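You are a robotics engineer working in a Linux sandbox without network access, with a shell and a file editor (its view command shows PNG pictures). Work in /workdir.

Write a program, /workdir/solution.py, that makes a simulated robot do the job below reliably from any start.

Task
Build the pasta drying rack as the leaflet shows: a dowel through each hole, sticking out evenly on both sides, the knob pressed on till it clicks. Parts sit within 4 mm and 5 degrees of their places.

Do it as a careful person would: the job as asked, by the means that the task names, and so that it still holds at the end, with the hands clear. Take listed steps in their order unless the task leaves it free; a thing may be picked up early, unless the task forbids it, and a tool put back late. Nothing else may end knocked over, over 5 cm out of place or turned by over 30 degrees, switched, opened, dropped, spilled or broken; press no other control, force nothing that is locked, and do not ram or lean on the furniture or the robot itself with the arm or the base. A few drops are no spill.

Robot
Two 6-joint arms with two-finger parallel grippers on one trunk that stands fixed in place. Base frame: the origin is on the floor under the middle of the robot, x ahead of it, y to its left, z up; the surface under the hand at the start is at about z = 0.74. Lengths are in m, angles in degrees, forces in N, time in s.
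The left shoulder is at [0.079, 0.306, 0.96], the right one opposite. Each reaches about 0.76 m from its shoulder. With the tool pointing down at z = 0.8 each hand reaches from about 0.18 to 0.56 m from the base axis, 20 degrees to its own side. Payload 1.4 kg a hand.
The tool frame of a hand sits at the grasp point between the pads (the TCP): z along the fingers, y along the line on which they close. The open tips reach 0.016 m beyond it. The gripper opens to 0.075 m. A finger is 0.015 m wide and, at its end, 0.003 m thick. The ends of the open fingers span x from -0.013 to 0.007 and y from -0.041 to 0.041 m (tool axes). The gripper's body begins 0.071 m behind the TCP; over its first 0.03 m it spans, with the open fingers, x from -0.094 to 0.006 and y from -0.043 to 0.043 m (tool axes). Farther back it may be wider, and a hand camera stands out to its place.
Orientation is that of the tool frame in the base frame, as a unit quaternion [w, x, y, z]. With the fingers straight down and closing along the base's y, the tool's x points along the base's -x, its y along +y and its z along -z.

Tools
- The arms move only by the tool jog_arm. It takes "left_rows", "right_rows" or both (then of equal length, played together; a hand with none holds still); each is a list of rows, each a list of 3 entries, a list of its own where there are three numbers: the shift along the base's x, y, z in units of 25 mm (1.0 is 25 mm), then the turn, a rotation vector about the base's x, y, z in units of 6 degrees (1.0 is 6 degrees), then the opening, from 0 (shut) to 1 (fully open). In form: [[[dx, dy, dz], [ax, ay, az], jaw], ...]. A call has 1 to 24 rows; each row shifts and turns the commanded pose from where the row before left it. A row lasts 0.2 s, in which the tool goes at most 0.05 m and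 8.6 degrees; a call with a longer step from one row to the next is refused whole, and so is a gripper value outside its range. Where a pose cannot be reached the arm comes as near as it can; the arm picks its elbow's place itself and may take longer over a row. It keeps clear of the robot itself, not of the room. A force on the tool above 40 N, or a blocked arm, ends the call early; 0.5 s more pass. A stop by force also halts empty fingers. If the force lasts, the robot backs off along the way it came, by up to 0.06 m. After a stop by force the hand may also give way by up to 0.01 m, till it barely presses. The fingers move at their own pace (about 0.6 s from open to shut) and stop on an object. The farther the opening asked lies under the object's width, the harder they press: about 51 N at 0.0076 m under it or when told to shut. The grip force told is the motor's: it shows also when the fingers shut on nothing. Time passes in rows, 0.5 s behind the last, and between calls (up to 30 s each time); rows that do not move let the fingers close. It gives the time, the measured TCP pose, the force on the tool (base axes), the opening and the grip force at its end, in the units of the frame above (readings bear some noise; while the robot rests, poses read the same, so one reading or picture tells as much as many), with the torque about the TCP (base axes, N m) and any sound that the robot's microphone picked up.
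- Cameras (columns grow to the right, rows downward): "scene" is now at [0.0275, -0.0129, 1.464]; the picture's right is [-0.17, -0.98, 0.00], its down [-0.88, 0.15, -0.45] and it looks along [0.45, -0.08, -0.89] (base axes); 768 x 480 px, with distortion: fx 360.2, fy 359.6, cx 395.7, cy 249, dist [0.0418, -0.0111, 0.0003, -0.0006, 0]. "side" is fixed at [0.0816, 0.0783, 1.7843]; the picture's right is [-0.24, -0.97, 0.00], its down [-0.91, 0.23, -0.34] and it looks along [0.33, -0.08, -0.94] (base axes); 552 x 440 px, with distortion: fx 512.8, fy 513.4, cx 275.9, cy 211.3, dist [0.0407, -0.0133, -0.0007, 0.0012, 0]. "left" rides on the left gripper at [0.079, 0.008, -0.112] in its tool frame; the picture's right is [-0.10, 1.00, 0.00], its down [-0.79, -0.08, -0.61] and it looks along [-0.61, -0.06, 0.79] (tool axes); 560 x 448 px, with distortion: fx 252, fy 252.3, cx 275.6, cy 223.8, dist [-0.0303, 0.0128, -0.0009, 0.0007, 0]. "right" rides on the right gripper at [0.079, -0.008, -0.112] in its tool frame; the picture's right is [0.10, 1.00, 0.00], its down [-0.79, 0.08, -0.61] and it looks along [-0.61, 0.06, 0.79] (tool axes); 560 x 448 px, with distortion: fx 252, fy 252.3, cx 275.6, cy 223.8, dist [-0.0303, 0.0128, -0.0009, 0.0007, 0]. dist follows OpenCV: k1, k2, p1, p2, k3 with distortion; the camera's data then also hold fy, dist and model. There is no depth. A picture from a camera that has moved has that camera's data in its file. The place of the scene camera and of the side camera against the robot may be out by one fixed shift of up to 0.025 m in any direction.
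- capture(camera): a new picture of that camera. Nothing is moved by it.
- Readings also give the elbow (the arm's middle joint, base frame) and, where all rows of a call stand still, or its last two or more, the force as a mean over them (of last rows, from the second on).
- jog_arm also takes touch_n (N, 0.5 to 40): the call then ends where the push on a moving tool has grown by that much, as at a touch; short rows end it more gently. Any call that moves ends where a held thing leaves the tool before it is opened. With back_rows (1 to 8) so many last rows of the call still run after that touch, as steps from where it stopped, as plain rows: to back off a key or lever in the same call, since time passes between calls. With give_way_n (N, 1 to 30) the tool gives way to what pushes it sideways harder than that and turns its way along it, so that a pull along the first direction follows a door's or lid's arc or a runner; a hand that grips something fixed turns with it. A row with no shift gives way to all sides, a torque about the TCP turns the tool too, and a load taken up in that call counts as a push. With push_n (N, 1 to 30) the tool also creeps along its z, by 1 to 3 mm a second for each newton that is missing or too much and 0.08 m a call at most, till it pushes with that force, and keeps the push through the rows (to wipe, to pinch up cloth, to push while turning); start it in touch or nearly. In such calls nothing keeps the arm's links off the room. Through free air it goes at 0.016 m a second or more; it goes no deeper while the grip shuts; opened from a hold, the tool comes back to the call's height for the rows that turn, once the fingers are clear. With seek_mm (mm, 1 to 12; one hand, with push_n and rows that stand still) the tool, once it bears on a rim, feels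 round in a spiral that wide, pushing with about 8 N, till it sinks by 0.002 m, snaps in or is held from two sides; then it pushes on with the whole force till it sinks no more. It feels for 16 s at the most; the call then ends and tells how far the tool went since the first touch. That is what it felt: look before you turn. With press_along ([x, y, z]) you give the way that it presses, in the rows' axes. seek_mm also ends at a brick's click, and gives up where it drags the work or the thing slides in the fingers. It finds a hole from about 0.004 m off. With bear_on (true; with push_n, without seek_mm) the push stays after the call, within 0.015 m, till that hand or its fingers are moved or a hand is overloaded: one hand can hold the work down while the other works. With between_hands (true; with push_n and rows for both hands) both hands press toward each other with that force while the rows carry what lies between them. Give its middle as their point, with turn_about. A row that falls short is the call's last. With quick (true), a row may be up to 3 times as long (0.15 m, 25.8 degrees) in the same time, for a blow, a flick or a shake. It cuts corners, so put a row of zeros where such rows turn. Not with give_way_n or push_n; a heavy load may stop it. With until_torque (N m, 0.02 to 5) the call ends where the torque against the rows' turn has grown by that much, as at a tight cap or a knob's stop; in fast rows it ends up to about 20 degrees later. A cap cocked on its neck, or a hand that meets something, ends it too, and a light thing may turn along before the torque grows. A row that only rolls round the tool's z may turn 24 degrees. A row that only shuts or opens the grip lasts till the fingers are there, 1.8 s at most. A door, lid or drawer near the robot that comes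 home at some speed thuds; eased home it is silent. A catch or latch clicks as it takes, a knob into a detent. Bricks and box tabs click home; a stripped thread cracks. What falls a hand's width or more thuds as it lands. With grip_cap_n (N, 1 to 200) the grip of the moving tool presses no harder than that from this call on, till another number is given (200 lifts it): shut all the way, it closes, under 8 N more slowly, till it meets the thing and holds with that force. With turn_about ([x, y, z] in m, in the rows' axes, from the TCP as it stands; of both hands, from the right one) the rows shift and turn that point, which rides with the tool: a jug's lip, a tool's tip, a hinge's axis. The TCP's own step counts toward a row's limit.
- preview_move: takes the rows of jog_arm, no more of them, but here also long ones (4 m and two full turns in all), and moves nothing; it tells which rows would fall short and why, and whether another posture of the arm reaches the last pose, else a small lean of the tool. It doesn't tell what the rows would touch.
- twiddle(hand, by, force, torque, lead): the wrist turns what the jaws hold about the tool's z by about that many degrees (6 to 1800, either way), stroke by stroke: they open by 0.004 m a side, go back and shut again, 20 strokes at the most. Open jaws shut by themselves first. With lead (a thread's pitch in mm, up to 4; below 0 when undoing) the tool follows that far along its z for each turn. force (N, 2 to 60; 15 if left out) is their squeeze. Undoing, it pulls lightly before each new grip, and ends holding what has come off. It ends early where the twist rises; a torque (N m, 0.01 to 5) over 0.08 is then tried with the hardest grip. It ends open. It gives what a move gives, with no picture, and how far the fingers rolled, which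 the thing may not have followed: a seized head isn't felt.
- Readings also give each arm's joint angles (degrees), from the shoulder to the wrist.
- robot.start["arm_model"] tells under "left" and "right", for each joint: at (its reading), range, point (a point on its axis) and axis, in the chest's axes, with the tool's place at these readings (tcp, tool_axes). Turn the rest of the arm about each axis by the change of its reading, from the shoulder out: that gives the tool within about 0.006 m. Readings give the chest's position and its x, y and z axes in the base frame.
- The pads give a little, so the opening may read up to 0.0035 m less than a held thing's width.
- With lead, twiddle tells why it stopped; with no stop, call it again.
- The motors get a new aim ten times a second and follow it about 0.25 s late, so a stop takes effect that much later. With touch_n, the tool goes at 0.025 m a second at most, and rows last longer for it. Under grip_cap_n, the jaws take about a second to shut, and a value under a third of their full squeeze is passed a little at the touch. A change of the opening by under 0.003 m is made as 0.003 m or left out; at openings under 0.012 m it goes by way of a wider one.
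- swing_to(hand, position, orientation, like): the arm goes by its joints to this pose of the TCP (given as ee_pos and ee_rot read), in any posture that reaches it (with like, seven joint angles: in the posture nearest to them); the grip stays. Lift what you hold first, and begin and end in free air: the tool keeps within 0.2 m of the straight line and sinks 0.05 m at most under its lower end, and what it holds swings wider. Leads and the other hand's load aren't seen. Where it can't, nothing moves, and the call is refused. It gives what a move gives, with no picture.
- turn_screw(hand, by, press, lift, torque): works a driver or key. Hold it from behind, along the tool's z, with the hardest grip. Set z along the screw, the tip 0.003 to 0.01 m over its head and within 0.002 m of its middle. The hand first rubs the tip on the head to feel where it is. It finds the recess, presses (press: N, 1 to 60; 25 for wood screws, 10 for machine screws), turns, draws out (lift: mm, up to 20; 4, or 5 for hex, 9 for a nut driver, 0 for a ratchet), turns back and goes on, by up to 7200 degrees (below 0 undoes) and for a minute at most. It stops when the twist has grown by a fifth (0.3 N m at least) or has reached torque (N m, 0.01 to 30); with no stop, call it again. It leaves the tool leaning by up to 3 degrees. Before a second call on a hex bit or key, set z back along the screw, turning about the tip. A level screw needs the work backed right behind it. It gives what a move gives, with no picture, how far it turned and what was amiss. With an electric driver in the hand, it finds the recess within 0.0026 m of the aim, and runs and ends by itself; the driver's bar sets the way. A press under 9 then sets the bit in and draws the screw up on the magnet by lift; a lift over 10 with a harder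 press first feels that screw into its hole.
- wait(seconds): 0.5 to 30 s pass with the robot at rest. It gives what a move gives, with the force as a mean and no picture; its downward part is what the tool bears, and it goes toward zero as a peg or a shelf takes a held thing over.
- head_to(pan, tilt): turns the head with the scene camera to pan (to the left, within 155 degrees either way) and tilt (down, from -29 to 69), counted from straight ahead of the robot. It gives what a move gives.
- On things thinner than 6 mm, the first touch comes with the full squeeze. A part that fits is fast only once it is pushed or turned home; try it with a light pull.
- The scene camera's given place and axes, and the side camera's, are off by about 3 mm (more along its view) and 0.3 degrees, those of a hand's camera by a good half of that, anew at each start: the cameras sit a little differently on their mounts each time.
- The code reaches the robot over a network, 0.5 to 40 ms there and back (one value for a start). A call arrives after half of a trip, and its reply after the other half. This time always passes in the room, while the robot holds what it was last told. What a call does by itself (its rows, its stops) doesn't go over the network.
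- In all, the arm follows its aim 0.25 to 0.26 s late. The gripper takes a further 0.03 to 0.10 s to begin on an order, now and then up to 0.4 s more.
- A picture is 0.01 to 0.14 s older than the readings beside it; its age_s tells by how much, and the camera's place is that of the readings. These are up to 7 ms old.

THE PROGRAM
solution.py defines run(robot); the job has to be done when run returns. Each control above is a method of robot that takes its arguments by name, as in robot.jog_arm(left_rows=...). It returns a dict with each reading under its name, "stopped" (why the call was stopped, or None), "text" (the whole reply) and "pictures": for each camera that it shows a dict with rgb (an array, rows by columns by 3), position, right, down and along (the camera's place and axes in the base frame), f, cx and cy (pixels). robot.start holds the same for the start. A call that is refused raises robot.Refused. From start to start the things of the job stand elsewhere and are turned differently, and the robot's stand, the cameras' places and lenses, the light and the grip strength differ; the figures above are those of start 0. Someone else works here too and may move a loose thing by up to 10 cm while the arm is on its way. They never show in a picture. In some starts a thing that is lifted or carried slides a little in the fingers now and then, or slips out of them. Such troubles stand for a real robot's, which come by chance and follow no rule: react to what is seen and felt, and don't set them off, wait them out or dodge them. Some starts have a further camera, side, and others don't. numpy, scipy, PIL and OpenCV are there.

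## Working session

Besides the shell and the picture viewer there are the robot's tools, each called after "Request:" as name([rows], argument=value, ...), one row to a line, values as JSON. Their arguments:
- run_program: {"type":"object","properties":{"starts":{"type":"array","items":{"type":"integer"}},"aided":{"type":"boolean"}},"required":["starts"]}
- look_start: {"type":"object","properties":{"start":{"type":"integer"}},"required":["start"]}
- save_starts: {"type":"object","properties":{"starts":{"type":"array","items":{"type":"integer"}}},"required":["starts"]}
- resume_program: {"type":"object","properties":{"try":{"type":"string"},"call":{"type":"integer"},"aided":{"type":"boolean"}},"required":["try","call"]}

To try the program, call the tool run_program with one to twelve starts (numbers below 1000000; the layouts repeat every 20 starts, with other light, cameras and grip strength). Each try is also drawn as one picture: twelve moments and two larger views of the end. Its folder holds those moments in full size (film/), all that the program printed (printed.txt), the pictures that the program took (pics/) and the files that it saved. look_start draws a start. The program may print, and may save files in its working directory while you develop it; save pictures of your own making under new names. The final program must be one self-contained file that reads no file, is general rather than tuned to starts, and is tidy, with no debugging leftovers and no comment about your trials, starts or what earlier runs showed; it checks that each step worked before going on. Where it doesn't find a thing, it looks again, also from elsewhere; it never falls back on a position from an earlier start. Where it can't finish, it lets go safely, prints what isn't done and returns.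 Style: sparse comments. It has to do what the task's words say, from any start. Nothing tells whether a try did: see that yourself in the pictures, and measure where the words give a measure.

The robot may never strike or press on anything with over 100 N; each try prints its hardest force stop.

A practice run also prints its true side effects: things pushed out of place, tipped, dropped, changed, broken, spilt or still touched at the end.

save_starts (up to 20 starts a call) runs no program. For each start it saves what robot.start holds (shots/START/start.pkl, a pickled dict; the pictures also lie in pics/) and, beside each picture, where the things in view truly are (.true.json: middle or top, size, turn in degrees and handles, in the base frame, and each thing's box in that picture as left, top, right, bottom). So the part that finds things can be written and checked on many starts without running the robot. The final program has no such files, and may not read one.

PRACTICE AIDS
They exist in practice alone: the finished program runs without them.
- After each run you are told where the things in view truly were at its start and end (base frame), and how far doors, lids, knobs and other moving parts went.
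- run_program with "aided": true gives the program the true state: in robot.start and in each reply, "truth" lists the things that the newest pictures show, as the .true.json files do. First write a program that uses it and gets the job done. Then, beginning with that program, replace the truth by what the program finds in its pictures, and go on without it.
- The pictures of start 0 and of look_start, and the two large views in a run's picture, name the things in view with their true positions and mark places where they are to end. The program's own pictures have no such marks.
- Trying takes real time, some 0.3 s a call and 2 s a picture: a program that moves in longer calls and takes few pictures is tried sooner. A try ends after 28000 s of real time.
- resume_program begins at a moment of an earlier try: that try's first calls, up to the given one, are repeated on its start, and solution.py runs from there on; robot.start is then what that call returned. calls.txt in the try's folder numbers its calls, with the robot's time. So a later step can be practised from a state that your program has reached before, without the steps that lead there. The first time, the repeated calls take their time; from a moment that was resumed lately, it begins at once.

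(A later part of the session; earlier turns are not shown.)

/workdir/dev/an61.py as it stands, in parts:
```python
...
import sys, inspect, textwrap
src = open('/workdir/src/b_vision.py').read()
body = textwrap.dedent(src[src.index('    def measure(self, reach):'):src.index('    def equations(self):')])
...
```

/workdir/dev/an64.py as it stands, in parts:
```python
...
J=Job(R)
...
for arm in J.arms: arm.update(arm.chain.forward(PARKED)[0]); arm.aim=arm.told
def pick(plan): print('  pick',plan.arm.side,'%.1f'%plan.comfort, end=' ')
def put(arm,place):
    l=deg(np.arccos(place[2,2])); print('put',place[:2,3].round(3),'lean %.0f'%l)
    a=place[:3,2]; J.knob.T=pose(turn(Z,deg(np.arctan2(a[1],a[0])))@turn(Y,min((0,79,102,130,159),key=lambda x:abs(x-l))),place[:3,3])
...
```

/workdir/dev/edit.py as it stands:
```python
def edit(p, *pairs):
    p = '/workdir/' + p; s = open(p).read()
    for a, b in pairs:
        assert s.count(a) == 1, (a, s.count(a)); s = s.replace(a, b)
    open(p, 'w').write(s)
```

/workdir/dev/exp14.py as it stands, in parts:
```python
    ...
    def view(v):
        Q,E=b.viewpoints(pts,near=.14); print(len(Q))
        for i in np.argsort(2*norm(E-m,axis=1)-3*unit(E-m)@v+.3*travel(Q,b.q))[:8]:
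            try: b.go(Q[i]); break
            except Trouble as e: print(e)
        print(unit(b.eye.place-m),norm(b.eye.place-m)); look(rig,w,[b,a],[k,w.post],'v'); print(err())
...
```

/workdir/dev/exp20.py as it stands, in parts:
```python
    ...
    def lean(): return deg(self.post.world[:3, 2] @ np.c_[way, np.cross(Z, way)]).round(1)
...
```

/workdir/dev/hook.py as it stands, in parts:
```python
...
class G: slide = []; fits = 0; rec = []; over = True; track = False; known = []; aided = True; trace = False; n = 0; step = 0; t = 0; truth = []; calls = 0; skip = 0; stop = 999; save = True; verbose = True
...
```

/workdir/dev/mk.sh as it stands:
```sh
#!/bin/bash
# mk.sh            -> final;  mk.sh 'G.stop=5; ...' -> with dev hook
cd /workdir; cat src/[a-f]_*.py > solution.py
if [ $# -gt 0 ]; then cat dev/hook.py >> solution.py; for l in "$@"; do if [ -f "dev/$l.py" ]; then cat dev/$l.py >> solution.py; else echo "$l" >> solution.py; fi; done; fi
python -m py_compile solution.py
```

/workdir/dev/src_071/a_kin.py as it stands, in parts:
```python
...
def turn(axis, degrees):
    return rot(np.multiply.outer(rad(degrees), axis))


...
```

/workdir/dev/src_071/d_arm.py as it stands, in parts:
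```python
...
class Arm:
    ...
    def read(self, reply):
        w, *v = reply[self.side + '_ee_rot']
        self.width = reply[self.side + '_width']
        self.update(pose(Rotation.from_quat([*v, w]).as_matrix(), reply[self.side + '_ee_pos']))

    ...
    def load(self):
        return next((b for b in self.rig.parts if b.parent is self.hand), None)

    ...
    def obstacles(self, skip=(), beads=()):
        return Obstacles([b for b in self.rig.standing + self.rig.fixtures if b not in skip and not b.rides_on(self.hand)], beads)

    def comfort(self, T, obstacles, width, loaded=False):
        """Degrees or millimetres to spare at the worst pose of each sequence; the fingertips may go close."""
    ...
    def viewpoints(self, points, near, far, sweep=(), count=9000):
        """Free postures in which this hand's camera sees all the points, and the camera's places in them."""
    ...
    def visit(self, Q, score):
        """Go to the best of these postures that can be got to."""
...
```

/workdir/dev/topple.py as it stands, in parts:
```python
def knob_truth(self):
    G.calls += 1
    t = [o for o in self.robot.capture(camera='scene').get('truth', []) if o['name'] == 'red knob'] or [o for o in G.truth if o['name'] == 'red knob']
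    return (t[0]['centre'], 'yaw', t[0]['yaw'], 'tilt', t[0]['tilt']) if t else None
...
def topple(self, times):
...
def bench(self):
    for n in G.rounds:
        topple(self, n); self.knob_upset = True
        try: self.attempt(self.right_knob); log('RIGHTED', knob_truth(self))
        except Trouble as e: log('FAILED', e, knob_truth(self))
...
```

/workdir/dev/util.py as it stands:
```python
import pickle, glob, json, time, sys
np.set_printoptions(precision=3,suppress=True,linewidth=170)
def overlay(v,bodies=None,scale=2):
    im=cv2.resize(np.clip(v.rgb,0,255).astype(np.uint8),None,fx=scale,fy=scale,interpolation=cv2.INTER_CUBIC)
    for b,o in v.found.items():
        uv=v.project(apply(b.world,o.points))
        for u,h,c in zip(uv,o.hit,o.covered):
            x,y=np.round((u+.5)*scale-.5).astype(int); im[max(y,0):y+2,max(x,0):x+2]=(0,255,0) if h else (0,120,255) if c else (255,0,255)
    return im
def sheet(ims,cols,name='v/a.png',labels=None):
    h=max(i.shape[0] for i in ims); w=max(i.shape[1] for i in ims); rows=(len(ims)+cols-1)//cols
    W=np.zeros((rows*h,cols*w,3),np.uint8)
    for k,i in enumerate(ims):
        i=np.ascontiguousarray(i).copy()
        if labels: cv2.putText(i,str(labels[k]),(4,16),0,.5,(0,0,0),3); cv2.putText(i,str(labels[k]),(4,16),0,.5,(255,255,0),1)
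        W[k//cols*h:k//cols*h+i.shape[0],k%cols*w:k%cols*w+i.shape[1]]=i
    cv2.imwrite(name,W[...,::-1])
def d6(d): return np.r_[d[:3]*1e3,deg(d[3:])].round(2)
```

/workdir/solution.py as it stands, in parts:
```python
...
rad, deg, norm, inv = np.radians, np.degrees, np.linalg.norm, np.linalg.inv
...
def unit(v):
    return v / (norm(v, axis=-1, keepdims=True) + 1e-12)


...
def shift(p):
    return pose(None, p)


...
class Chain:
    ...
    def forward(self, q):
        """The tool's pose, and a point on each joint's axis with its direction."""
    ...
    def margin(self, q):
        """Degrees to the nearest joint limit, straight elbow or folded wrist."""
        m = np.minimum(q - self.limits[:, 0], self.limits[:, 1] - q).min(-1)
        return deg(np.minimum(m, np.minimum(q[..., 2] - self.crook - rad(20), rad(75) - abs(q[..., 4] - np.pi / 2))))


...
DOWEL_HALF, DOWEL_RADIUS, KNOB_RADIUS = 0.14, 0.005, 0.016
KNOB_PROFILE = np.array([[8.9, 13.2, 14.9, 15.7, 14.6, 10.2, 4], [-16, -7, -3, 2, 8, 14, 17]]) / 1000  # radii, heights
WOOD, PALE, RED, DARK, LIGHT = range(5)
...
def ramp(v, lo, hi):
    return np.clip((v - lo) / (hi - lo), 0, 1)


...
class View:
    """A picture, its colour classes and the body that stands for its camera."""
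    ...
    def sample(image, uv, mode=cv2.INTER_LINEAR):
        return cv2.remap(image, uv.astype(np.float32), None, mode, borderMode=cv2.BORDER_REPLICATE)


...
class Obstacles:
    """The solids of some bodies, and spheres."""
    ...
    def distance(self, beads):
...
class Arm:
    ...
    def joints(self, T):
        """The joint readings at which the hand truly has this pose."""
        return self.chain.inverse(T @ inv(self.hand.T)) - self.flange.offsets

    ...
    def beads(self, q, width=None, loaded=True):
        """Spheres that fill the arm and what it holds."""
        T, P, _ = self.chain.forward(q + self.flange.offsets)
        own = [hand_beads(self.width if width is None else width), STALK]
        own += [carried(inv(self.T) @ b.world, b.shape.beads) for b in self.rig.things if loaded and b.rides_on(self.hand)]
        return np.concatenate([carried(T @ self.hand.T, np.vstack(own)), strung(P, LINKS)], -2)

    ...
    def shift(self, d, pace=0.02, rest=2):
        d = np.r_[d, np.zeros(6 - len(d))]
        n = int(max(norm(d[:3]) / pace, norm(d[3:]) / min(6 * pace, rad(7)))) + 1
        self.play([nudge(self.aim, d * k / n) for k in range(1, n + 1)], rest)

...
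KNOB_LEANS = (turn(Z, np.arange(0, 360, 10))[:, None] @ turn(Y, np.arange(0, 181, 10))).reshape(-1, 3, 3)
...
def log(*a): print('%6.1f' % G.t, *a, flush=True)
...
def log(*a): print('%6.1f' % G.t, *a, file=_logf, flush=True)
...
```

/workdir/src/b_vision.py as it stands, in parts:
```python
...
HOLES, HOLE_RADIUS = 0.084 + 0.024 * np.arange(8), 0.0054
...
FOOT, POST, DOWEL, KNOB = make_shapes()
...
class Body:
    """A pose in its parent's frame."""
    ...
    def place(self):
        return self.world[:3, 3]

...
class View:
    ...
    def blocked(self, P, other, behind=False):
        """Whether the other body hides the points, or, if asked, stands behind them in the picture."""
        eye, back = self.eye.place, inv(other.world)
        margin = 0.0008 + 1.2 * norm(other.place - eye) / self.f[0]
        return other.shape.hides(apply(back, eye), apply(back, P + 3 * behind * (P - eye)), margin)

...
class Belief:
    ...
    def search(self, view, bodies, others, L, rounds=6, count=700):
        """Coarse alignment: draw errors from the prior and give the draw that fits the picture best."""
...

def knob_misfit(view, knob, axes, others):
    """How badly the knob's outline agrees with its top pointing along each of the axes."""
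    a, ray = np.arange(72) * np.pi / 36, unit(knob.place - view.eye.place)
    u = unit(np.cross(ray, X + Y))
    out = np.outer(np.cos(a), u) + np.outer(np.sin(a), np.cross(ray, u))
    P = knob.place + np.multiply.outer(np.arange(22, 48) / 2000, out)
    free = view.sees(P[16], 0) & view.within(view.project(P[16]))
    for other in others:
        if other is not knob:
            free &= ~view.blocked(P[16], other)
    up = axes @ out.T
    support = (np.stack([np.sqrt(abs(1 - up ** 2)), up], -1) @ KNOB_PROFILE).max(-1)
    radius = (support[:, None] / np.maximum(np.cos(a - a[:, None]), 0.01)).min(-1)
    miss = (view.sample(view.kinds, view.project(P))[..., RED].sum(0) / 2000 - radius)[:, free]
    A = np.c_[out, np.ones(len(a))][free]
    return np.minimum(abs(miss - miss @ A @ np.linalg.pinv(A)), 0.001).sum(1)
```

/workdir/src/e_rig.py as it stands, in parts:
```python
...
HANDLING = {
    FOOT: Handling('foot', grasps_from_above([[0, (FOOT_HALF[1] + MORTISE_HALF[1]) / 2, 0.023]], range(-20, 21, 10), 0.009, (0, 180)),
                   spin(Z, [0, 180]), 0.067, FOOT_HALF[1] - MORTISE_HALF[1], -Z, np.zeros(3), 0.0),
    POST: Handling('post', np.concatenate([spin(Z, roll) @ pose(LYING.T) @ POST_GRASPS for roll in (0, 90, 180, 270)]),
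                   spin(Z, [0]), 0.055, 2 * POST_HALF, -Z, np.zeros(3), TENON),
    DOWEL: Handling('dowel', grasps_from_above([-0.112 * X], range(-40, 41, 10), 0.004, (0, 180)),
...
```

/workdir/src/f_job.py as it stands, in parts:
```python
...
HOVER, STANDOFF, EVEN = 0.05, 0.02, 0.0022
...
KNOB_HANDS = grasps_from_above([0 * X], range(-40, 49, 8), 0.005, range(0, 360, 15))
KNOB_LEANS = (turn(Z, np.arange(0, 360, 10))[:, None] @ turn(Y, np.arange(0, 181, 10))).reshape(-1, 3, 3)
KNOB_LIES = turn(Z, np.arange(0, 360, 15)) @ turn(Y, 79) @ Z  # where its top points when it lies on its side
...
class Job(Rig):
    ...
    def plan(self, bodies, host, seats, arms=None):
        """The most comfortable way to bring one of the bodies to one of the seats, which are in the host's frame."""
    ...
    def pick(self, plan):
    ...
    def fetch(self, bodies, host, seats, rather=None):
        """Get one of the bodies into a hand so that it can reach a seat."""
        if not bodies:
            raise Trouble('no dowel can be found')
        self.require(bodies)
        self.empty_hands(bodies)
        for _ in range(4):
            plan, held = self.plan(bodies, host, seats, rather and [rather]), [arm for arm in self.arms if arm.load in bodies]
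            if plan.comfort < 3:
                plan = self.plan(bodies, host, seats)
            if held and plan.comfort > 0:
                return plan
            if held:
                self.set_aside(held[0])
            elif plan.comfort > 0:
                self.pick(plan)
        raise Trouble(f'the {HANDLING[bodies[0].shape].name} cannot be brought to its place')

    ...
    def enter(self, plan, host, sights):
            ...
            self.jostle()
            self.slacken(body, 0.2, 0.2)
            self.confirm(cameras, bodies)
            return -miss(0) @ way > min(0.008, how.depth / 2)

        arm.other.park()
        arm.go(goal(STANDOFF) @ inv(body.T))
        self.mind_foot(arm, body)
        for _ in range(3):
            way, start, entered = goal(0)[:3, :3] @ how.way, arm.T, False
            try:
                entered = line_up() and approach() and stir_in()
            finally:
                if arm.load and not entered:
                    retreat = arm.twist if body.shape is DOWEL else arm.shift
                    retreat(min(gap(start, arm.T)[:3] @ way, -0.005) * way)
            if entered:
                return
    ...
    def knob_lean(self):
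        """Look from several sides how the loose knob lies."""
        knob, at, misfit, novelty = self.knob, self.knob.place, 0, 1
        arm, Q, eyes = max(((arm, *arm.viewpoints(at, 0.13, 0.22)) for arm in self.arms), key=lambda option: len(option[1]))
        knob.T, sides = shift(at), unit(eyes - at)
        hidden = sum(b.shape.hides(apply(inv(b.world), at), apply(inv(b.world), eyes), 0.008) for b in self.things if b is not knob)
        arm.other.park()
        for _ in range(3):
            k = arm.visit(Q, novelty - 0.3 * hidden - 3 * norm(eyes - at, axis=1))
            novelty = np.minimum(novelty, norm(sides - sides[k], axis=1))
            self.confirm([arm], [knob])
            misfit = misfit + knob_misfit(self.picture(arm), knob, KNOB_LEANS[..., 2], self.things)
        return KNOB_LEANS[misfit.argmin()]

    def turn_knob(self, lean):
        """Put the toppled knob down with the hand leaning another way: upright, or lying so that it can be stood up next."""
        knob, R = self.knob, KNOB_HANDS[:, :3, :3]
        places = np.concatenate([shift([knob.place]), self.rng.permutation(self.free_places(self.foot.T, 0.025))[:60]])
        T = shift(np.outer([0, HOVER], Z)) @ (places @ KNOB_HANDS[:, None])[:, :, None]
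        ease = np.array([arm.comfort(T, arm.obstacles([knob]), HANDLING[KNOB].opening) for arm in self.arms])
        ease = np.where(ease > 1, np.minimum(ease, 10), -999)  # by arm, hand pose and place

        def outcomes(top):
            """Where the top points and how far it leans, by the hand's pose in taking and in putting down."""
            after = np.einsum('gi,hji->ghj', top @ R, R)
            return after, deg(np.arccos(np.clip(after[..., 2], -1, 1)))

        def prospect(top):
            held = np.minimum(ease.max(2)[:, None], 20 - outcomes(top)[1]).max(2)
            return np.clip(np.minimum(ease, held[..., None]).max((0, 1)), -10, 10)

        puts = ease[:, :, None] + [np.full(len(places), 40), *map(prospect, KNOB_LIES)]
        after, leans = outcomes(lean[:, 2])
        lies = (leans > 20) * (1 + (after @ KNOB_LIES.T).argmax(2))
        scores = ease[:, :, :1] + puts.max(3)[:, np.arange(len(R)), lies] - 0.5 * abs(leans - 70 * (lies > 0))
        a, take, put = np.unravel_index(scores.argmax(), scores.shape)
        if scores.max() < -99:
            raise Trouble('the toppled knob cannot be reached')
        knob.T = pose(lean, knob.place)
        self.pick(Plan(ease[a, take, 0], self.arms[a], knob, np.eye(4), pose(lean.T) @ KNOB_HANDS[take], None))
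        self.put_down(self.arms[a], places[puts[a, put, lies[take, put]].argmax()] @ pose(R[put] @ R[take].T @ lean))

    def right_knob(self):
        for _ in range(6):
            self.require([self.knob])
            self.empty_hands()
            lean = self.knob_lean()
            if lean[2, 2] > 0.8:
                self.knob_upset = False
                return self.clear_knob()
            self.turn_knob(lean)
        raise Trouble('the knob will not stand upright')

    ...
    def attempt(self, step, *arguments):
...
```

```bash
cd /workdir && cat > dev/an65.py <<'E'
import pickle,glob,cv2,numpy as np
exec(open('dev/util.py').read())
D=[]
for f in sorted(glob.glob('runs/08*_start*/lean.pkl')):
    for views,t in pickle.load(open(f,'rb')): D.append((f.split('/')[1][4:],views,t))
import collections; print(collections.Counter(d[2][-1] for d in D))
ims,lab=[],[]
for tilts,n in (((0,),4),((79,),3),((102,),2),((130,),2),((158,159),3),((180,),2)):
    S=[d for d in D if d[2][-1] in tilts]; S=S[::max(1,len(S)//n)][:n]
    for name,views,t in S:
        for v in views:
            c=v[4]['crop']
            if c.shape[:2]!=(100,100): c=np.zeros((100,100,3))
            ims.append(cv2.resize(np.clip(c[10:90,10:90],0,255).astype(np.uint8)[...,::-1],(160,160),interpolation=cv2.INTER_CUBIC)); lab.append(f'{name[5:]} t{t[-1]}')
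sheet(ims,9,'v/a.png',lab)
E
python dev/an65.py
```

```text
Counter({0: 23, 79: 15, 102: 7, 130: 6, 159: 5, 158: 2, 180: 2})
```

View /workdir/v/a.png

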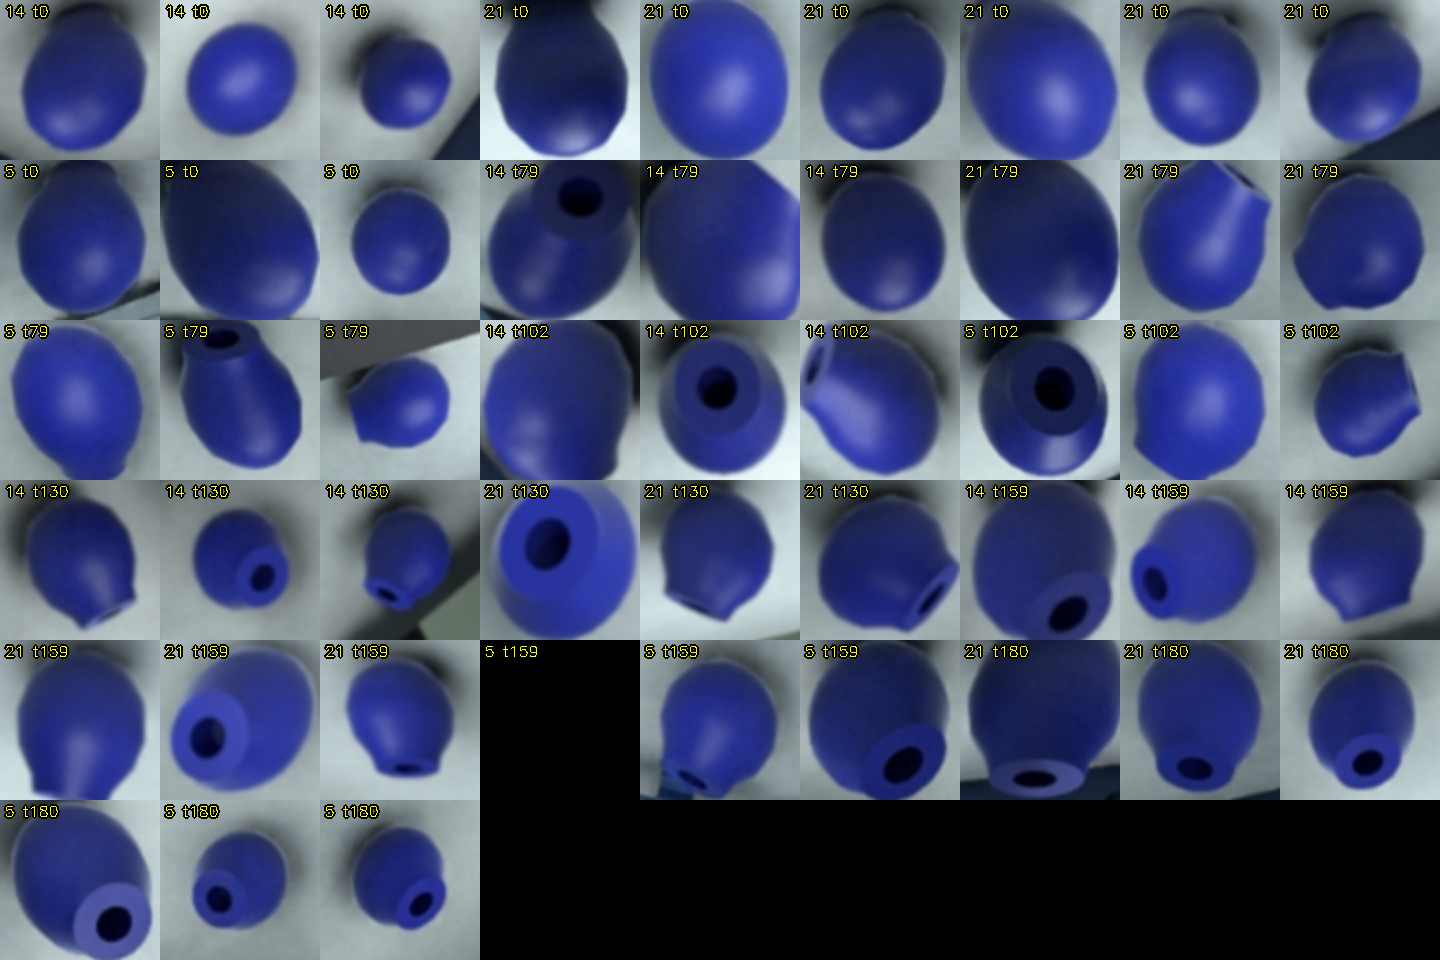

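```bash
cd /workdir && cat > dev/an66.py <<'E'
import pickle,glob,sys
exec(open('/workdir/solution.py').read().split('# ---- dev hook')[0])
D=[]
for f in sorted(glob.glob('runs/08*_start*/lean.pkl')):
    for views,t in pickle.load(open(f,'rb')):
        if t: D.append((f.split('/')[1][4:],views,t))
axes=KNOB_LEANS[...,2]; lean=deg(np.arccos(np.clip(axes[:,2],-1,1))); a=np.arange(72)*np.pi/36
def sampler(v):
    eye,c,d=v[1][:3,3],v[2][:3,3],v[4]; ray=unit(c-eye); u,w=d['out'][0],d['out'][18]
    img=np.log(np.concatenate([d['rgb'],d['rgb'][:,:1]],1)+4).astype(np.float32)
    def f(Q):
        s=(Q-eye)*(norm(c-eye)/((Q-eye)@ray))[...,None]+eye-c
        uv=np.stack([np.arctan2(s@w,s@u)%(2*np.pi)*36/np.pi,norm(s,axis=-1)*2000],-1)
        return View.sample(img,uv)
    return f,ray
def parts(v,fill=True,cap=0.001,prof=KNOB_PROFILE):
    d=v[4]; out,free=d['out'],d['free']; red=d['kinds'][22:48,:,RED]
    if fill: red=np.maximum.accumulate(red[::-1])
    up=axes@out.T
    support=(np.stack([np.sqrt(abs(1-up**2)),up],-1)@prof).max(-1)
    radius=(support[:,None]/np.maximum(np.cos(a-a[:,None]),0.01)).min(-1)
    miss=(red.sum(0)/2000-radius)[:,free]; A=np.c_[out,np.ones(72)][free]
    sil=np.minimum(abs(miss-miss@A@np.linalg.pinv(A)),cap).sum(1)
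    f,ray=sampler(v)
    base=(v[2][:3,3]-KNOB_RADIUS*axes)[:,None]+0.0065*unit(np.cross(axes[:,None],np.vstack([0*X,out[::9]])))
    L=f(base)[...,0]
    return sil,np.median(L[:,1:],1)-L[:,0],axes@ray
if __name__=='__main__':
  for fill in (0,1):
    PP=[[parts(v,fill) for v in views] for _,views,_ in D]
    for w,lo,hi,b in ((0,.2,.8,.4),(.02,.2,.8,.4),(.04,.2,.8,.4),(.04,.3,1,.3),(.04,.3,1,.5),(.08,.3,1,.4)):
        err,mu,mt=[],[],[]
        for (n,views,t),P in zip(D,PP):
            m=sum(s+w*ramp(f,.15,.4)*(b-ramp(c,lo,hi)) for s,c,f in P)*1e3
            err.append(lean[m.argmin()]-t[-1]); d=m[lean>65].min()-m[lean<25].min()
            (mu if t[-1]==0 else mt).append(d)
        err=np.array(err); T=np.array([d[2][-1] for d in D])
        print(fill,w,lo,hi,b,'toppled err rms %.1f max %.0f'%(np.sqrt((err[T>0]**2).mean()),abs(err[T>0]).max()),'| up margins',np.sort(mu)[:4].round(0),'toppled',np.sort(mt)[::-1][:4].round(0), 'up leans', np.sort(err[T==0])[::-1][:4])
E
python dev/an66.py
```

```text
0 0 0.2 0.8 0.4 toppled err rms 12.1 max 31 | up margins [-16.  -5.  -1.   1.] toppled [-11. -12. -23. -35.] up leans [150. 140.  40.  20.]
0 0.02 0.2 0.8 0.4 toppled err rms 8.7 max 31 | up margins [-0. 11. 16. 19.] toppled [-15. -23. -25. -36.] up leans [40. 40. 20. 20.]
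0 0.04 0.2 0.8 0.4 toppled err rms 8.5 max 39 | up margins [16. 19. 24. 27.] toppled [ -8. -34. -35. -38.] up leans [40. 40. 20. 20.]
0 0.04 0.3 1 0.3 toppled err rms 7.5 max 31 | up margins [ 8. 19. 19. 20.] toppled [-11. -31. -35. -38.] up leans [40. 40. 20. 20.]
0 0.04 0.3 1 0.5 toppled err rms 9.0 max 39 | up margins [19. 24. 28. 28.] toppled [ -8. -23. -32. -33.] up leans [40. 40. 20. 20.]
0 0.08 0.3 1 0.4 toppled err rms 10.4 max 39 | up margins [19. 28. 30. 31.] toppled [ -8. -21. -32. -33.] up leans [40. 40. 20. 20.]
1 0 0.2 0.8 0.4 toppled err rms 11.6 max 31 | up margins [-13.  -1.   1.   4.] toppled [-13. -14. -21. -35.] up leans [150. 140.  40.  20.]
1 0.02 0.2 0.8 0.4 toppled err rms 8.2 max 31 | up margins [ 3. 19. 20. 23.] toppled [-13. -22. -27. -36.] up leans [40. 40. 20. 20.]
1 0.04 0.2 0.8 0.4 toppled err rms 9.8 max 49 | up margins [19. 19. 28. 31.] toppled [-12. -34. -34. -39.] up leans [40. 40. 20. 20.]
1 0.04 0.3 1 0.3 toppled err rms 9.8 max 49 | up margins [11. 19. 27. 28.] toppled [ -9. -30. -36. -41.] up leans [40. 40. 20. 20.]
1 0.04 0.3 1 0.5 toppled err rms 9.8 max 49 | up margins [19. 27. 28. 32.] toppled [ -9. -22. -33. -35.] up leans [40. 40. 20. 20.]
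1 0.08 0.3 1 0.4 toppled err rms 11.1 max 49 | up margins [19. 28. 32. 39.] toppled [ -9. -24. -31. -33.] up leans [40. 40. 20. 20.]
```

```bash
cd /workdir && cat > dev/an67.py <<'E'
__name__='x'
exec(open('dev/an66.py').read())
ok=(lean<15)|(lean>65)
for fill,cap in ((1,.001),(1,.0006),(1,.002),(0,.001)):
  PP=[[parts(v,fill,cap) for v in views] for _,views,_ in D]
  for w,lo,hi,b in ((.02,.2,.8,.4),(.03,.2,.8,.35),(.04,.2,.8,.4),(.04,.3,1,.3)):
    err,mu,mt,bad=[],[],[],[]
    for k,((n,views,t),P) in enumerate(zip(D,PP)):
        m=sum(s+w*ramp(f,.15,.4)*(b-ramp(c,lo,hi)) for s,c,f in P)*1e3+999*~ok
        err.append(lean[m.argmin()]-t[-1]); d=m[lean>65].min()-m[lean<25].min()
        (mu if t[-1]==0 else mt).append(d)
        if abs(err[-1])>15: bad.append((k,t[-1],int(err[-1])))
    err=np.array(err); T=np.array([d[2][-1] for d in D])
    print(fill,cap,w,lo,hi,b,'rms %.1f'%(np.sqrt((err[T>0]**2).mean())),'| up',np.sort(mu)[:3].round(0),'top',np.sort(mt)[::-1][:3].round(0),bad)
E
python dev/an67.py
```

```text
1 0.001 0.02 0.2 0.8 0.4 rms 7.8 | up [-10.   6.  19.] top [-27. -29. -40.] [(20, 0, 140), (52, 79, 31)]
1 0.001 0.03 0.2 0.8 0.35 rms 5.4 | up [-5. 11. 19.] top [-28. -36. -43.] [(20, 0, 140)]
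1 0.001 0.04 0.2 0.8 0.4 rms 4.8 | up [ 6. 19. 22.] top [-28. -42. -43.] []
1 0.001 0.04 0.3 1 0.3 rms 5.0 | up [-2. 14. 19.] top [-25. -43. -49.] [(20, 0, 140)]
1 0.0006 0.02 0.2 0.8 0.4 rms 6.2 | up [4. 5. 9.] top [-14. -23. -24.] []
1 0.0006 0.03 0.2 0.8 0.35 rms 5.6 | up [ 8. 10. 11.] top [-14. -24. -27.] []
1 0.0006 0.04 0.2 0.8 0.4 rms 5.6 | up [11. 11. 14.] top [-14. -22. -26.] []
1 0.0006 0.04 0.3 1 0.3 rms 5.9 | up [ 9. 11. 13.] top [-14. -23. -28.] []
1 0.002 0.02 0.2 0.8 0.4 rms 5.9 | up [-19.   7.  20.] top [-29. -42. -54.] [(20, 0, 140)]
1 0.002 0.03 0.2 0.8 0.35 rms 5.0 | up [-14.  12.  23.] top [-38. -49. -57.] [(20, 0, 140)]
1 0.002 0.04 0.2 0.8 0.4 rms 4.8 | up [-3. 23. 28.] top [-43. -54. -57.] [(20, 0, 140)]
1 0.002 0.04 0.3 1 0.3 rms 4.6 | up [-11.  15.  24.] top [-46. -50. -53.] [(20, 0, 140)]
0 0.001 0.02 0.2 0.8 0.4 rms 7.6 | up [-13.  -7.  16.] top [-25. -26. -40.] [(20, 0, 140), (26, 0, 140), (52, 79, 31)]
0 0.001 0.03 0.2 0.8 0.35 rms 7.5 | up [-8. -2. 18.] top [-23. -34. -43.] [(20, 0, 140), (26, 0, 140), (52, 79, 31)]
0 0.001 0.04 0.2 0.8 0.4 rms 4.8 | up [ 3.  9. 19.] top [-18. -40. -41.] []
0 0.001 0.04 0.3 1 0.3 rms 6.8 | up [-5.  1. 19.] top [-22. -42. -48.] [(20, 0, 140), (52, 79, 31)]
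```

```bash
cd /workdir && awk '$1>270 && $1<305' runs/080_start14/log.txt | cut -c1-200; grep -n "" runs/080_start14/calls.txt | awk -F'[ :]+' '$0 ~ / (28[5-9]|29[0-9]|30[0-2])\./' | cut -c1-160 | head -20; python - <<'E'
import pickle,numpy as np
np.set_printoptions(precision=3,suppress=True)
exec(open('/workdir/solution.py').read().split('# ---- dev hook')[0])
R=pickle.load(open('/workdir/runs/080_start14/rec.pkl','rb'))
for r in R:
    if 280<r['t']<305: print(r['t'],r['where'],[(v[1],v[2]) for v in r['views']],r['hands']['right'][:3,3],r['hands']['right'][:3,2],r['hands']['right'][:3,0])
E
```

```text
 271.3 LEAN 160 az -130 misfit up 157.7 side 112.1 down 65.4 elev [37, 52, 38] [64, 66, 68] TRUE ([0.423, -0.245, 0.756], 'yaw', 34.0, 'tilt', 158)
 271.3  pick k right grasp 7 comfort 10 [ 414.93 -249.62  754.98]
 290.3  held width 0.0297
 290.3    put knob lean 90 hand tilt 32
 290.3  put k [ 340.   -183.16  756.  ]
 298.9    !! ['the right forearm leant on something, up to 15 N']
 300.0    !! ['the right forearm leant on something, up to 4 N']
 301.5    TRUTH moved red knob [ 423. -245.  756.] 34.0 -> [ 349. -185.  756.] -129.0 @ pic 79
 301.5  put off [ 1.3 -5.1 -0.   0.   0.   0.5]
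209:209 285.3 s jog_arm
210:210 286.2 s jog_arm
211:211 287.9 s jog_arm
212:212 289.0 s jog_arm
213:213 290.3 s jog_arm
214:214 290.3 s capture
215:215 290.4 s capture
216:216 290.5 s preview_move
217:217 295.3 s jog_arm
218:218 295.3 s capture
219:219 295.3 s capture
220:220 295.5 s capture
221:221 295.5 s capture
222:222 297.2 s jog_arm
223:223 298.9 s jog_arm
224:224 300.0 s jog_arm
225:225 301.5 s jog_arm
226:226 301.5 s capture
227:227 302.5 s preview_move
280.2 ['mind_foot', 'confirm'] [('right', 69), ('scene', 70)] [ 0.412 -0.256  0.809] [ 0.168  0.619 -0.767] [-0.21  -0.738 -0.641]
280.2 ['grasp', 'confirm'] [('right', 71)] [ 0.412 -0.256  0.809] [ 0.168  0.619 -0.767] [-0.21  -0.738 -0.641]
281.8 ['grasp', 'confirm'] [('right', 72)] [ 0.413 -0.252  0.787] [ 0.135  0.625 -0.769] [-0.162 -0.752 -0.639]
290.3 ['turn_knob', 'pick'] [('right', 73), ('scene', 74)] [ 0.411 -0.254  0.816] [ 0.135  0.627 -0.768] [-0.16  -0.751 -0.641]
295.3 ['mind_foot', 'confirm'] [('right', 75), ('scene', 76)] [ 0.344 -0.183  0.811] [-0.503  0.142 -0.852] [-0.825  0.214  0.523]
295.3 ['turn_knob', 'put_down'] [('right', 77), ('scene', 78)] [ 0.344 -0.183  0.811] [-0.503  0.142 -0.852] [-0.825  0.214  0.523]
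301.5 ['put_down', 'confirm'] [('right', 79)] [ 0.339 -0.183  0.805] [-0.512  0.119 -0.851] [-0.817  0.24   0.525]
```

```bash
cd /workdir && cat > dev/an68.py <<'E'
import pickle,glob,io
exec(open('/workdir/solution.py').read().split('# ---- dev hook')[0])
np.set_printoptions(precision=3,suppress=True,linewidth=160)
class Up(pickle.Unpickler):
    def persistent_load(self, n): return None if n == 'robot' else globals()[n]
J,*_=Up(open('runs/080_start14/ck4.pkl','rb')).load()
R=pickle.load(open('/workdir/runs/080_start14/rec.pkl','rb'))
T=[r for r in R if abs(r['t']-295.3)<.1][0]['hands']['right']; T=shift(-0.052*Z)@T
a=J.arms[1]; q=a.joints(T); print(deg(q), a.chain.margin(q))
b=a.beads(q,0.03)
for n,f in enumerate(J.fixtures):
    d=Obstacles([f]).distance(b[:,None]); print(n,f.T[:3,3],d.min(),d.argmin(),b[d.argmin()])
print(b[-12:]); print(a.chain.forward(q)[1])
print('stalk-forearm',(norm(b[25:30,None,:3]-b[-3:,:3],axis=2)-b[25:30,None,3]-b[-3:,3]).min(), len(b))
E
python dev/an68.py; ls runs/080_start14/pics | sed -n 150,165p
```

```text
[12.571 58.546 81.917 66.03  75.124 22.547] 21.97036488023919
0 [0. 0. 0.] 0.0033972892761230476 8 [ 0.339 -0.199  0.752  0.009]
1 [0. 0. 0.] 0.15763976871967317 33 [ 0.235 -0.264  1.055  0.05 ]
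2 [0. 0. 0.] 0.24037955403327943 33 [ 0.235 -0.264  1.055  0.05 ]
3 [ 0.5   -0.066  0.74 ] 0.00461574986577034 30 [ 0.498 -0.209  0.859  0.055]
4 [0. 0. 0.] 0.5040350108146667 18 [ 0.406 -0.166  0.822  0.022]
5 [0. 0. 0.] 0.2288130967617035 19 [ 0.437 -0.242  0.791  0.022]
[[ 0.407 -0.201  0.866  0.011]
 [ 0.39  -0.197  0.876  0.011]
 [ 0.374 -0.192  0.887  0.011]
 [ 0.357 -0.188  0.897  0.011]
 [ 0.334 -0.182  0.906  0.022]
 [ 0.498 -0.209  0.859  0.055]
 [ 0.499 -0.209  0.943  0.045]
 [ 0.302 -0.25   1.095  0.065]
 [ 0.235 -0.264  1.055  0.05 ]
 [ 0.351 -0.24   1.057  0.048]
 [ 0.4   -0.229  1.019  0.048]
 [ 0.449 -0.219  0.981  0.048]]
[[ 0.06  -0.3    0.919]
 [ 0.08  -0.296  0.96 ]
 [ 0.299 -0.247  1.098]
 [ 0.497 -0.203  0.947]
 [ 0.499 -0.202  0.863]
 [ 0.448 -0.204  0.85 ]]
stalk-forearm 0.06340999155712419 37
214_right.png
215_right.json
215_right.png
219_right.json
219_right.png
220_right.json
220_right.png
221_scene.json
221_scene.png
225_right.json
225_right.png
226_scene.json
226_scene.png
227_right.json
227_right.png
229_right.json
```

```bash
cd /workdir && grep -B1 "TROUBLE" runs/080_start14/log.txt | cut -c1-150; python - <<'E'
import cv2,numpy as np,glob,re
exec(open('dev/util.py').read())
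ns=[int(re.search(r'x\d (\d+)',l).group(1)) for l in open('runs/080_start14/log.txt') if 'ASTRAY' in l]
fs=[glob.glob(f'runs/080_start14/o{n:03d}_*')[0] for n in ns][:4]
sheet([cv2.resize(cv2.imread(f),(560,448)) for f in fs],2,'v/a.png',[f[-14:] for f in fs])
E
```

```text
 147.5   see x4 27l k 2/53 | moved [0. 0. 0. 0. 0. 0.] ASTRAY k
 147.5 TROUBLE the knob is not where it was @ ['right_knob:1976', 'knob_lean:1940', 'confirm:1481']
--
 372.6   see x4 101r k 0/60 | moved [0. 0. 0. 0. 0. 0.] ASTRAY k
 372.6 TROUBLE the knob is not where it was @ ['right_knob:1976', 'knob_lean:1940', 'confirm:1481']
--
 590.4   see x4 184r k 7/52 | moved [0. 0. 0. 0. 0. 0.] ASTRAY k
 590.4 TROUBLE the knob is not where it was @ ['right_knob:1976', 'knob_lean:1940', 'confirm:1481']
```

View /workdir/v/a.png

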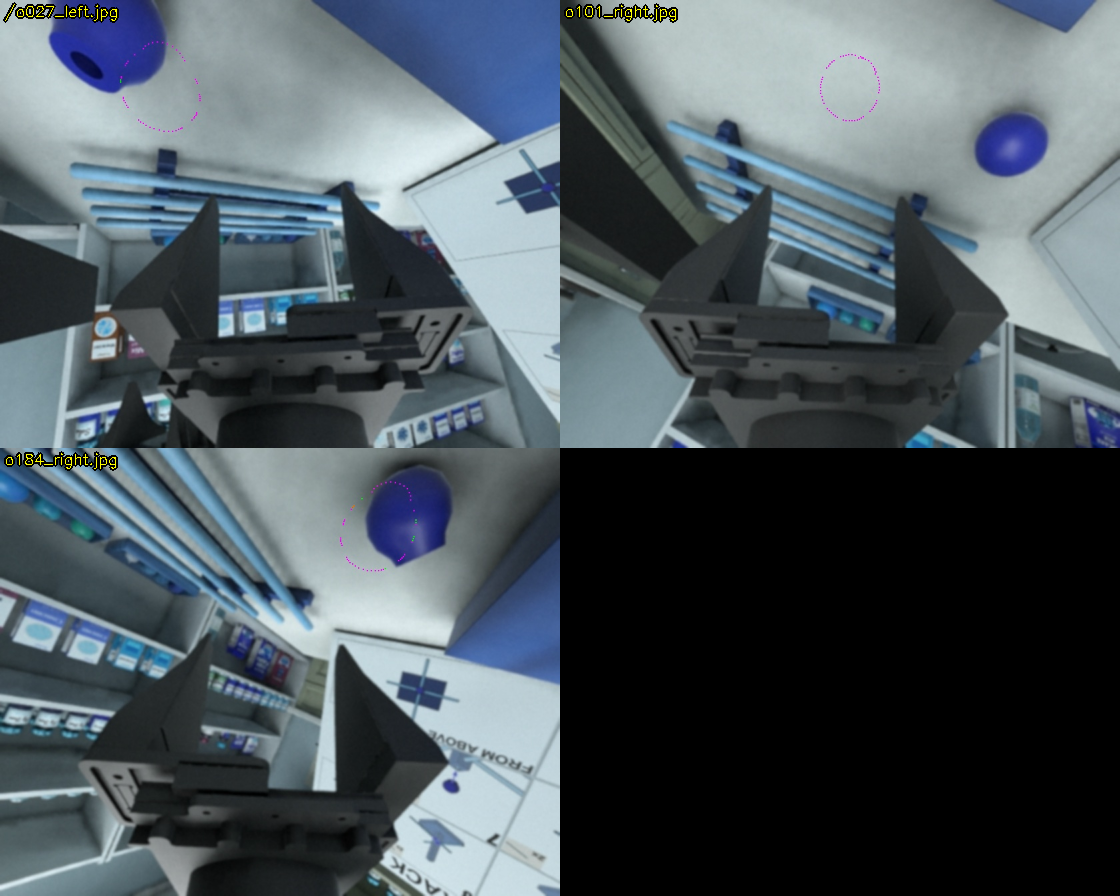

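```bash
cd /workdir && python - <<'E'
exec(open('dev/edit.py').read())
s=open('src/b_vision.py').read()
a=s.index('def knob_misfit')
s=s[:a]+'''def knob_misfit(view, knob, axes, others):
    """How badly the knob's outline and the black spot of its socket agree with its top pointing along each of the axes."""
    a, ray = np.arange(72) * np.pi / 36, unit(knob.place - view.eye.place)
    u = unit(np.cross(ray, X + Y))
    out = np.outer(np.cos(a), u) + np.outer(np.sin(a), np.cross(ray, u))
    P = knob.place + np.multiply.outer(np.arange(47, 21, -1) / 2000, out)
    free = view.sees(P[9], 0) & view.within(view.project(P[9]))
    for other in others:
        if other is not knob:
            free &= ~view.blocked(P[9], other)
    up = axes @ out.T
    support = (np.stack([np.sqrt(abs(1 - up ** 2)), up], -1) @ KNOB_PROFILE).max(-1)
    radius = (support[:, None] / np.maximum(np.cos(a - a[:, None]), 0.01)).min(-1)
    seen = 0.01075 + np.maximum.accumulate(view.sample(view.kinds, view.project(P))[..., RED]).sum(0) / 2000
    miss, A = (seen - radius)[:, free], np.c_[out, np.ones(len(a))][free]
    fit = miss @ np.linalg.pinv(A).T
    spokes = 0.0065 * unit(np.cross(axes[:, None], np.vstack([0 * X, out[::9]])))
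    base = view.sample(view.log, view.project((knob.place + fit[:, :3] - KNOB_RADIUS * axes)[:, None] + spokes))[..., 0]
    socket = ramp(np.median(base[:, 1:], 1) - base[:, 0], 0.2, 0.8)
    return np.minimum(abs(miss - fit @ A.T), 0.001).sum(1) + 0.04 * ramp(axes @ ray, 0.15, 0.4) * (0.45 - socket)
'''
open('src/b_vision.py','w').write(s)
edit('src/f_job.py',
("turn(Y, np.arange(0, 181, 10))).reshape(-1, 3, 3)", "turn(Y, np.r_[0, 10, 70:181:10])).reshape(-1, 3, 3)"),
("""        arm, Q, eyes = max(((arm, *arm.viewpoints(at, 0.13, 0.22)) for arm in self.arms), key=lambda option: len(option[1]))
""","""        points = at + 0.025 * np.array([X, Y, -X, -Y])
        arm, Q, eyes = max(((arm, *arm.viewpoints(points, 0.13, 0.22)) for arm in self.arms), key=lambda option: len(option[1]))
"""),
("        for _ in range(3):\n            k = arm.visit(Q, novelty", "        for _ in range(4):\n            k = arm.visit(Q, novelty"),
("""        ease = np.array([arm.comfort(T, arm.obstacles([knob]), HANDLING[KNOB].opening) for arm in self.arms])
        ease = np.where(ease > 1, np.minimum(ease, 10), -999)  # by arm, hand pose and place
""","""        obstacles = Obstacles([b for b in self.standing if b is not knob] + self.fixtures + self.rests)
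        ease = np.array([arm.comfort(T, obstacles, HANDLING[KNOB].opening) for arm in self.arms])  # by arm, hand pose and place
        risk = 60 / np.clip(ease, 0.01, 15)
"""),
("puts = ease[:, :, None] + [np.full(len(places), 40), *map(prospect, KNOB_LIES)]", "puts = [np.full(len(places), 30), *map(prospect, KNOB_LIES)] - 2 * risk[:, :, None]"),
("scores = ease[:, :, :1] + puts.max(3)[:, np.arange(len(R)), lies] - ", "scores = puts.max(3)[:, np.arange(len(R)), lies] - risk[:, :, :1] - "),
("if scores.max() < -99:", "if scores.max() < -150:"),
("if lean[2, 2] > 0.8:", "if lean[2, 2] > 0.9:"),
)
s=open('dev/an64.py').read()
s=s.replace("l=deg(np.arccos(place[2,2])); print(","l=deg(np.arccos(place[2,2])); print('%.0f'%arm.comfort((shift(np.outer([0,HOVER],Z))@place@J.g)[None],arm.obstacles([J.knob]),.055)[0],").replace("def pick(plan): ","def pick(plan): J.g=plan.grasp; ")
open('dev/an64.py','w').write(s)
s=open('dev/an66.py').read()
E
dev/mk.sh && python dev/an64.py; cat > dev/an69.py <<'E'
__name__='x'
exec(open('dev/an66.py').read())
class V:
    def __init__(s,v):
        s.v=v; s.eye=Body(v[1]); d=v[4]; s.kinds=np.concatenate([d['kinds'],d['kinds'][:,:1]],1); s.log=np.log(np.concatenate([d['rgb'],d['rgb'][:,:1]],1)+4).astype(np.float32)
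    sample=staticmethod(View.sample)
    def project(s,Q):
        eye,c,d=s.v[1][:3,3],s.v[2][:3,3],s.v[4]; ray=unit(c-eye); u,w=d['out'][0],d['out'][18]
        p=(Q-eye)*(norm(c-eye)/((Q-eye)@ray))[...,None]+eye-c
        return np.stack([np.arctan2(p@w,p@u)%(2*np.pi)*36/np.pi,norm(p,axis=-1)*2000],-1)
    def sees(s,P,m): return s.v[4]['free'].copy()
    def within(s,uv): return True
err,mu,mt,bad=[],[],[],[]
for k,(n,views,t) in enumerate(D):
    m=sum(knob_misfit(V(v),Body(v[2]),axes,[]) for v in views)*1e3
    err.append(lean[m.argmin()]-t[-1]); d=m[lean>65].min()-m[lean<25].min(); (mu if t[-1]==0 else mt).append(d)
    if abs(err[-1])>15: bad.append((k,t[-1],int(err[-1])))
err=np.array(err); T=np.array([d[2][-1] for d in D])
print(len(D),'rms %.1f'%(np.sqrt((err[T>0]**2).mean())),'| up',np.sort(mu)[:5].round(0),'top',np.sort(mt)[::-1][:5].round(0),bad)
E
python dev/an69.py
```

```text
79 0
  pick left 12.0 13 put [0.32  0.075] lean 71
  pick left 11.6 13 put [0.32  0.075] lean 7
  t 3.81683087348938
79 120
  pick left 12.0 13 put [0.35 0.09] lean 68
  pick left 11.6 13 put [0.305 0.075] lean 8
  t 3.7783870697021484
79 240
  pick left 12.0 12 put [0.395 0.09 ] lean 71
  pick left 12.5 13 put [0.38 0.09] lean 71
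  pick left 10.2 12 put [0.395 0.09 ] lean 8
  t 5.67101788520813
102 0
  pick left 11.6 13 put [0.395 0.075] lean 80
  pick left 11.0 13 put [0.395 0.075] lean 7
  t 3.5982155799865723
102 120
  pick left 11.6 13 put [0.32 0.09] lean 79
  pick left 11.6 13 put [0.305 0.075] lean 7
  t 3.483417510986328
102 240
  pick left 8.1 13 put [0.215 0.075] lean 89
  pick left 11.8 12 put [0.32 0.09] lean 87
  pick left 11.6 13 put [0.32  0.075] lean 9
  t 5.431197166442871
130 0
  pick left 11.6 13 put [0.395 0.09 ] lean 91
  pick left 11.6 13 put [0.305 0.075] lean 70
  pick left 11.6 13 put [0.305 0.075] lean 8
  t 5.187920331954956
130 120
  pick left 11.6 13 put [0.335 0.09 ] lean 72
  pick left 13.1 13 put [0.395 0.09 ] lean 70
  pick left 11.6 13 put [0.305 0.075] lean 7
  t 5.796195983886719
130 240
  pick left 8.1 13 put [0.38  0.075] lean 116
  pick left 13.0 12 put [0.395 0.09 ] lean 87
  pick left 8.7 12 put [0.395 0.09 ] lean 7
  t 6.231287956237793
159 0
  pick left 11.6 10 put [0.365 0.09 ] lean 102
  pick left 13.3 13 put [0.32 0.09] lean 70
  pick left 10.3 12 put [0.35 0.09] lean 9
  t 5.545206785202026
159 120
  pick left 11.6 13 put [0.38  0.075] lean 93
  pick left 11.0 13 put [0.395 0.09 ] lean 98
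  pick left 11.6 13 put [0.335 0.09 ] lean 70
  pick left 11.6 13 put [0.32  0.075] lean 7
  t 7.685250759124756
159 240
  pick left 11.6 13 put [0.29  0.075] lean 128
  pick left 11.3 12 put [0.395 0.09 ] lean 107
  pick left 13.2 13 put [0.395 0.075] lean 72
  pick left 11.0 13 put [0.32  0.075] lean 7
  t 6.877546787261963
60 rms 4.9 | up [10. 19. 25. 25. 29.] top [-25. -39. -43. -50. -51.] []
```

```bash
cd /workdir && cat > dev/topple2.py <<'E'
def build(self):
    for s in (self.get_ready, self.survey, self.calibrate, self.furnish, self.draw_post_near, self.place_foot, self.set_post): self.attempt(s)
    for k in range(len(HOLES)): self.attempt(self.thread, k, 0.005)
    self.attempt(self.even_out)
    log('UPSET', self.knob_upset, knob_truth(self))
    bench(self)
    for _ in range(3):
        topple(self, G.last_topple); t = knob_truth(self)
        if not t or t[-1] > 10: break
    self.knob.T = shift(self.knob.place); self.knob_upset = False
    self.attempt(self.press_knob); log('PRESSED', knob_truth(self))
    self.attempt(self.even_out)
    self.attempt(self.get_ready)
Job.build = build
G.rounds = [2]; G.last_topple = 1
E
dev/mk.sh 'G.verbose=False' topple topple2 && echo ok
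```

```text
ok
```

Request:
run_program(starts=[63], aided=true)

```text
start 63: the program ran to its end; ended at 1694 s after 1364 calls; force stops 0; side effects: none; picture: runs/081_start63/film.png
truly, at the start (base frame, m): rack foot middle [0.301, -0.052, 0.755], turned 84.0 degrees; rack post middle [0.351, 0.07, 0.754], turned -90.0 degrees; long dowel middle [0.337, 0.28, 0.757], turned 5.0 degrees; long dowel middle [0.341, 0.24, 0.757], turned 5.0 degrees; long dowel middle [0.324, -0.192, 0.757], turned 10.0 degrees; long dowel middle [0.331, -0.231, 0.757], turned 10.0 degrees; long dowel middle [0.345, 0.201, 0.757], turned 5.0 degrees; long dowel middle [0.349, 0.162, 0.757], turned 5.0 degrees; long dowel middle [0.338, -0.27, 0.757], turned 10.0 degrees; long dowel middle [0.345, -0.309, 0.757], turned 10.0 degrees; red knob middle [0.459, -0.068, 0.756], turned -160.0 degrees; dowel rest middle [0.343, 0.221, 0.748], turned -85.0 degrees; dowel rest middle [0.334, -0.25, 0.748], turned -80.0 degrees; long peppermint stick middle [0.465, 0.346, 0.758], turned -90.0 degrees; leaflet middle [0.623, -0.073, 0.873], turned -89.0 degrees; short peppermint stick middle [0.32, 0.462, 0.769], turned -90.0 degrees
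truly, at the end (base frame, m): rack foot middle [0.328, -0.067, 0.755], turned 45.0 degrees; rack post middle [0.328, -0.067, 0.889], turned -135.0 degrees; long dowel middle [0.328, -0.066, 0.976], turned 45.0 degrees; long dowel middle [0.327, -0.068, 0.928], turned 45.0 degrees; long dowel middle [0.329, -0.068, 0.856], turned -45.0 degrees; long dowel middle [0.329, -0.068, 0.904], turned -45.0 degrees; long dowel middle [0.328, -0.067, 0.88], turned 45.0 degrees; long dowel middle [0.327, -0.069, 0.832], turned 45.0 degrees; long dowel middle [0.328, -0.068, 0.952], turned -45.0 degrees; long dowel middle [0.329, -0.068, 1.0], turned -45.0 degrees; red knob middle [0.328, -0.067, 1.036], turned 96.0 degrees; gingerbread man middle [0.245, 0.518, 0.778], turned -90.0 degrees; short peppermint stick middle [0.27, 0.462, 0.769], turned -90.0 degrees; fir tree cookie middle [0.295, 0.518, 0.779], turned -90.0 degrees; short peppermint stick middle [0.32, 0.462, 0.769], turned -90.0 degrees; surfboard cookie middle [0.345, 0.518, 0.783], turned -90.0 degrees
Trying again because the foot is not where it was.
Trying again because the knob would not go in.
```

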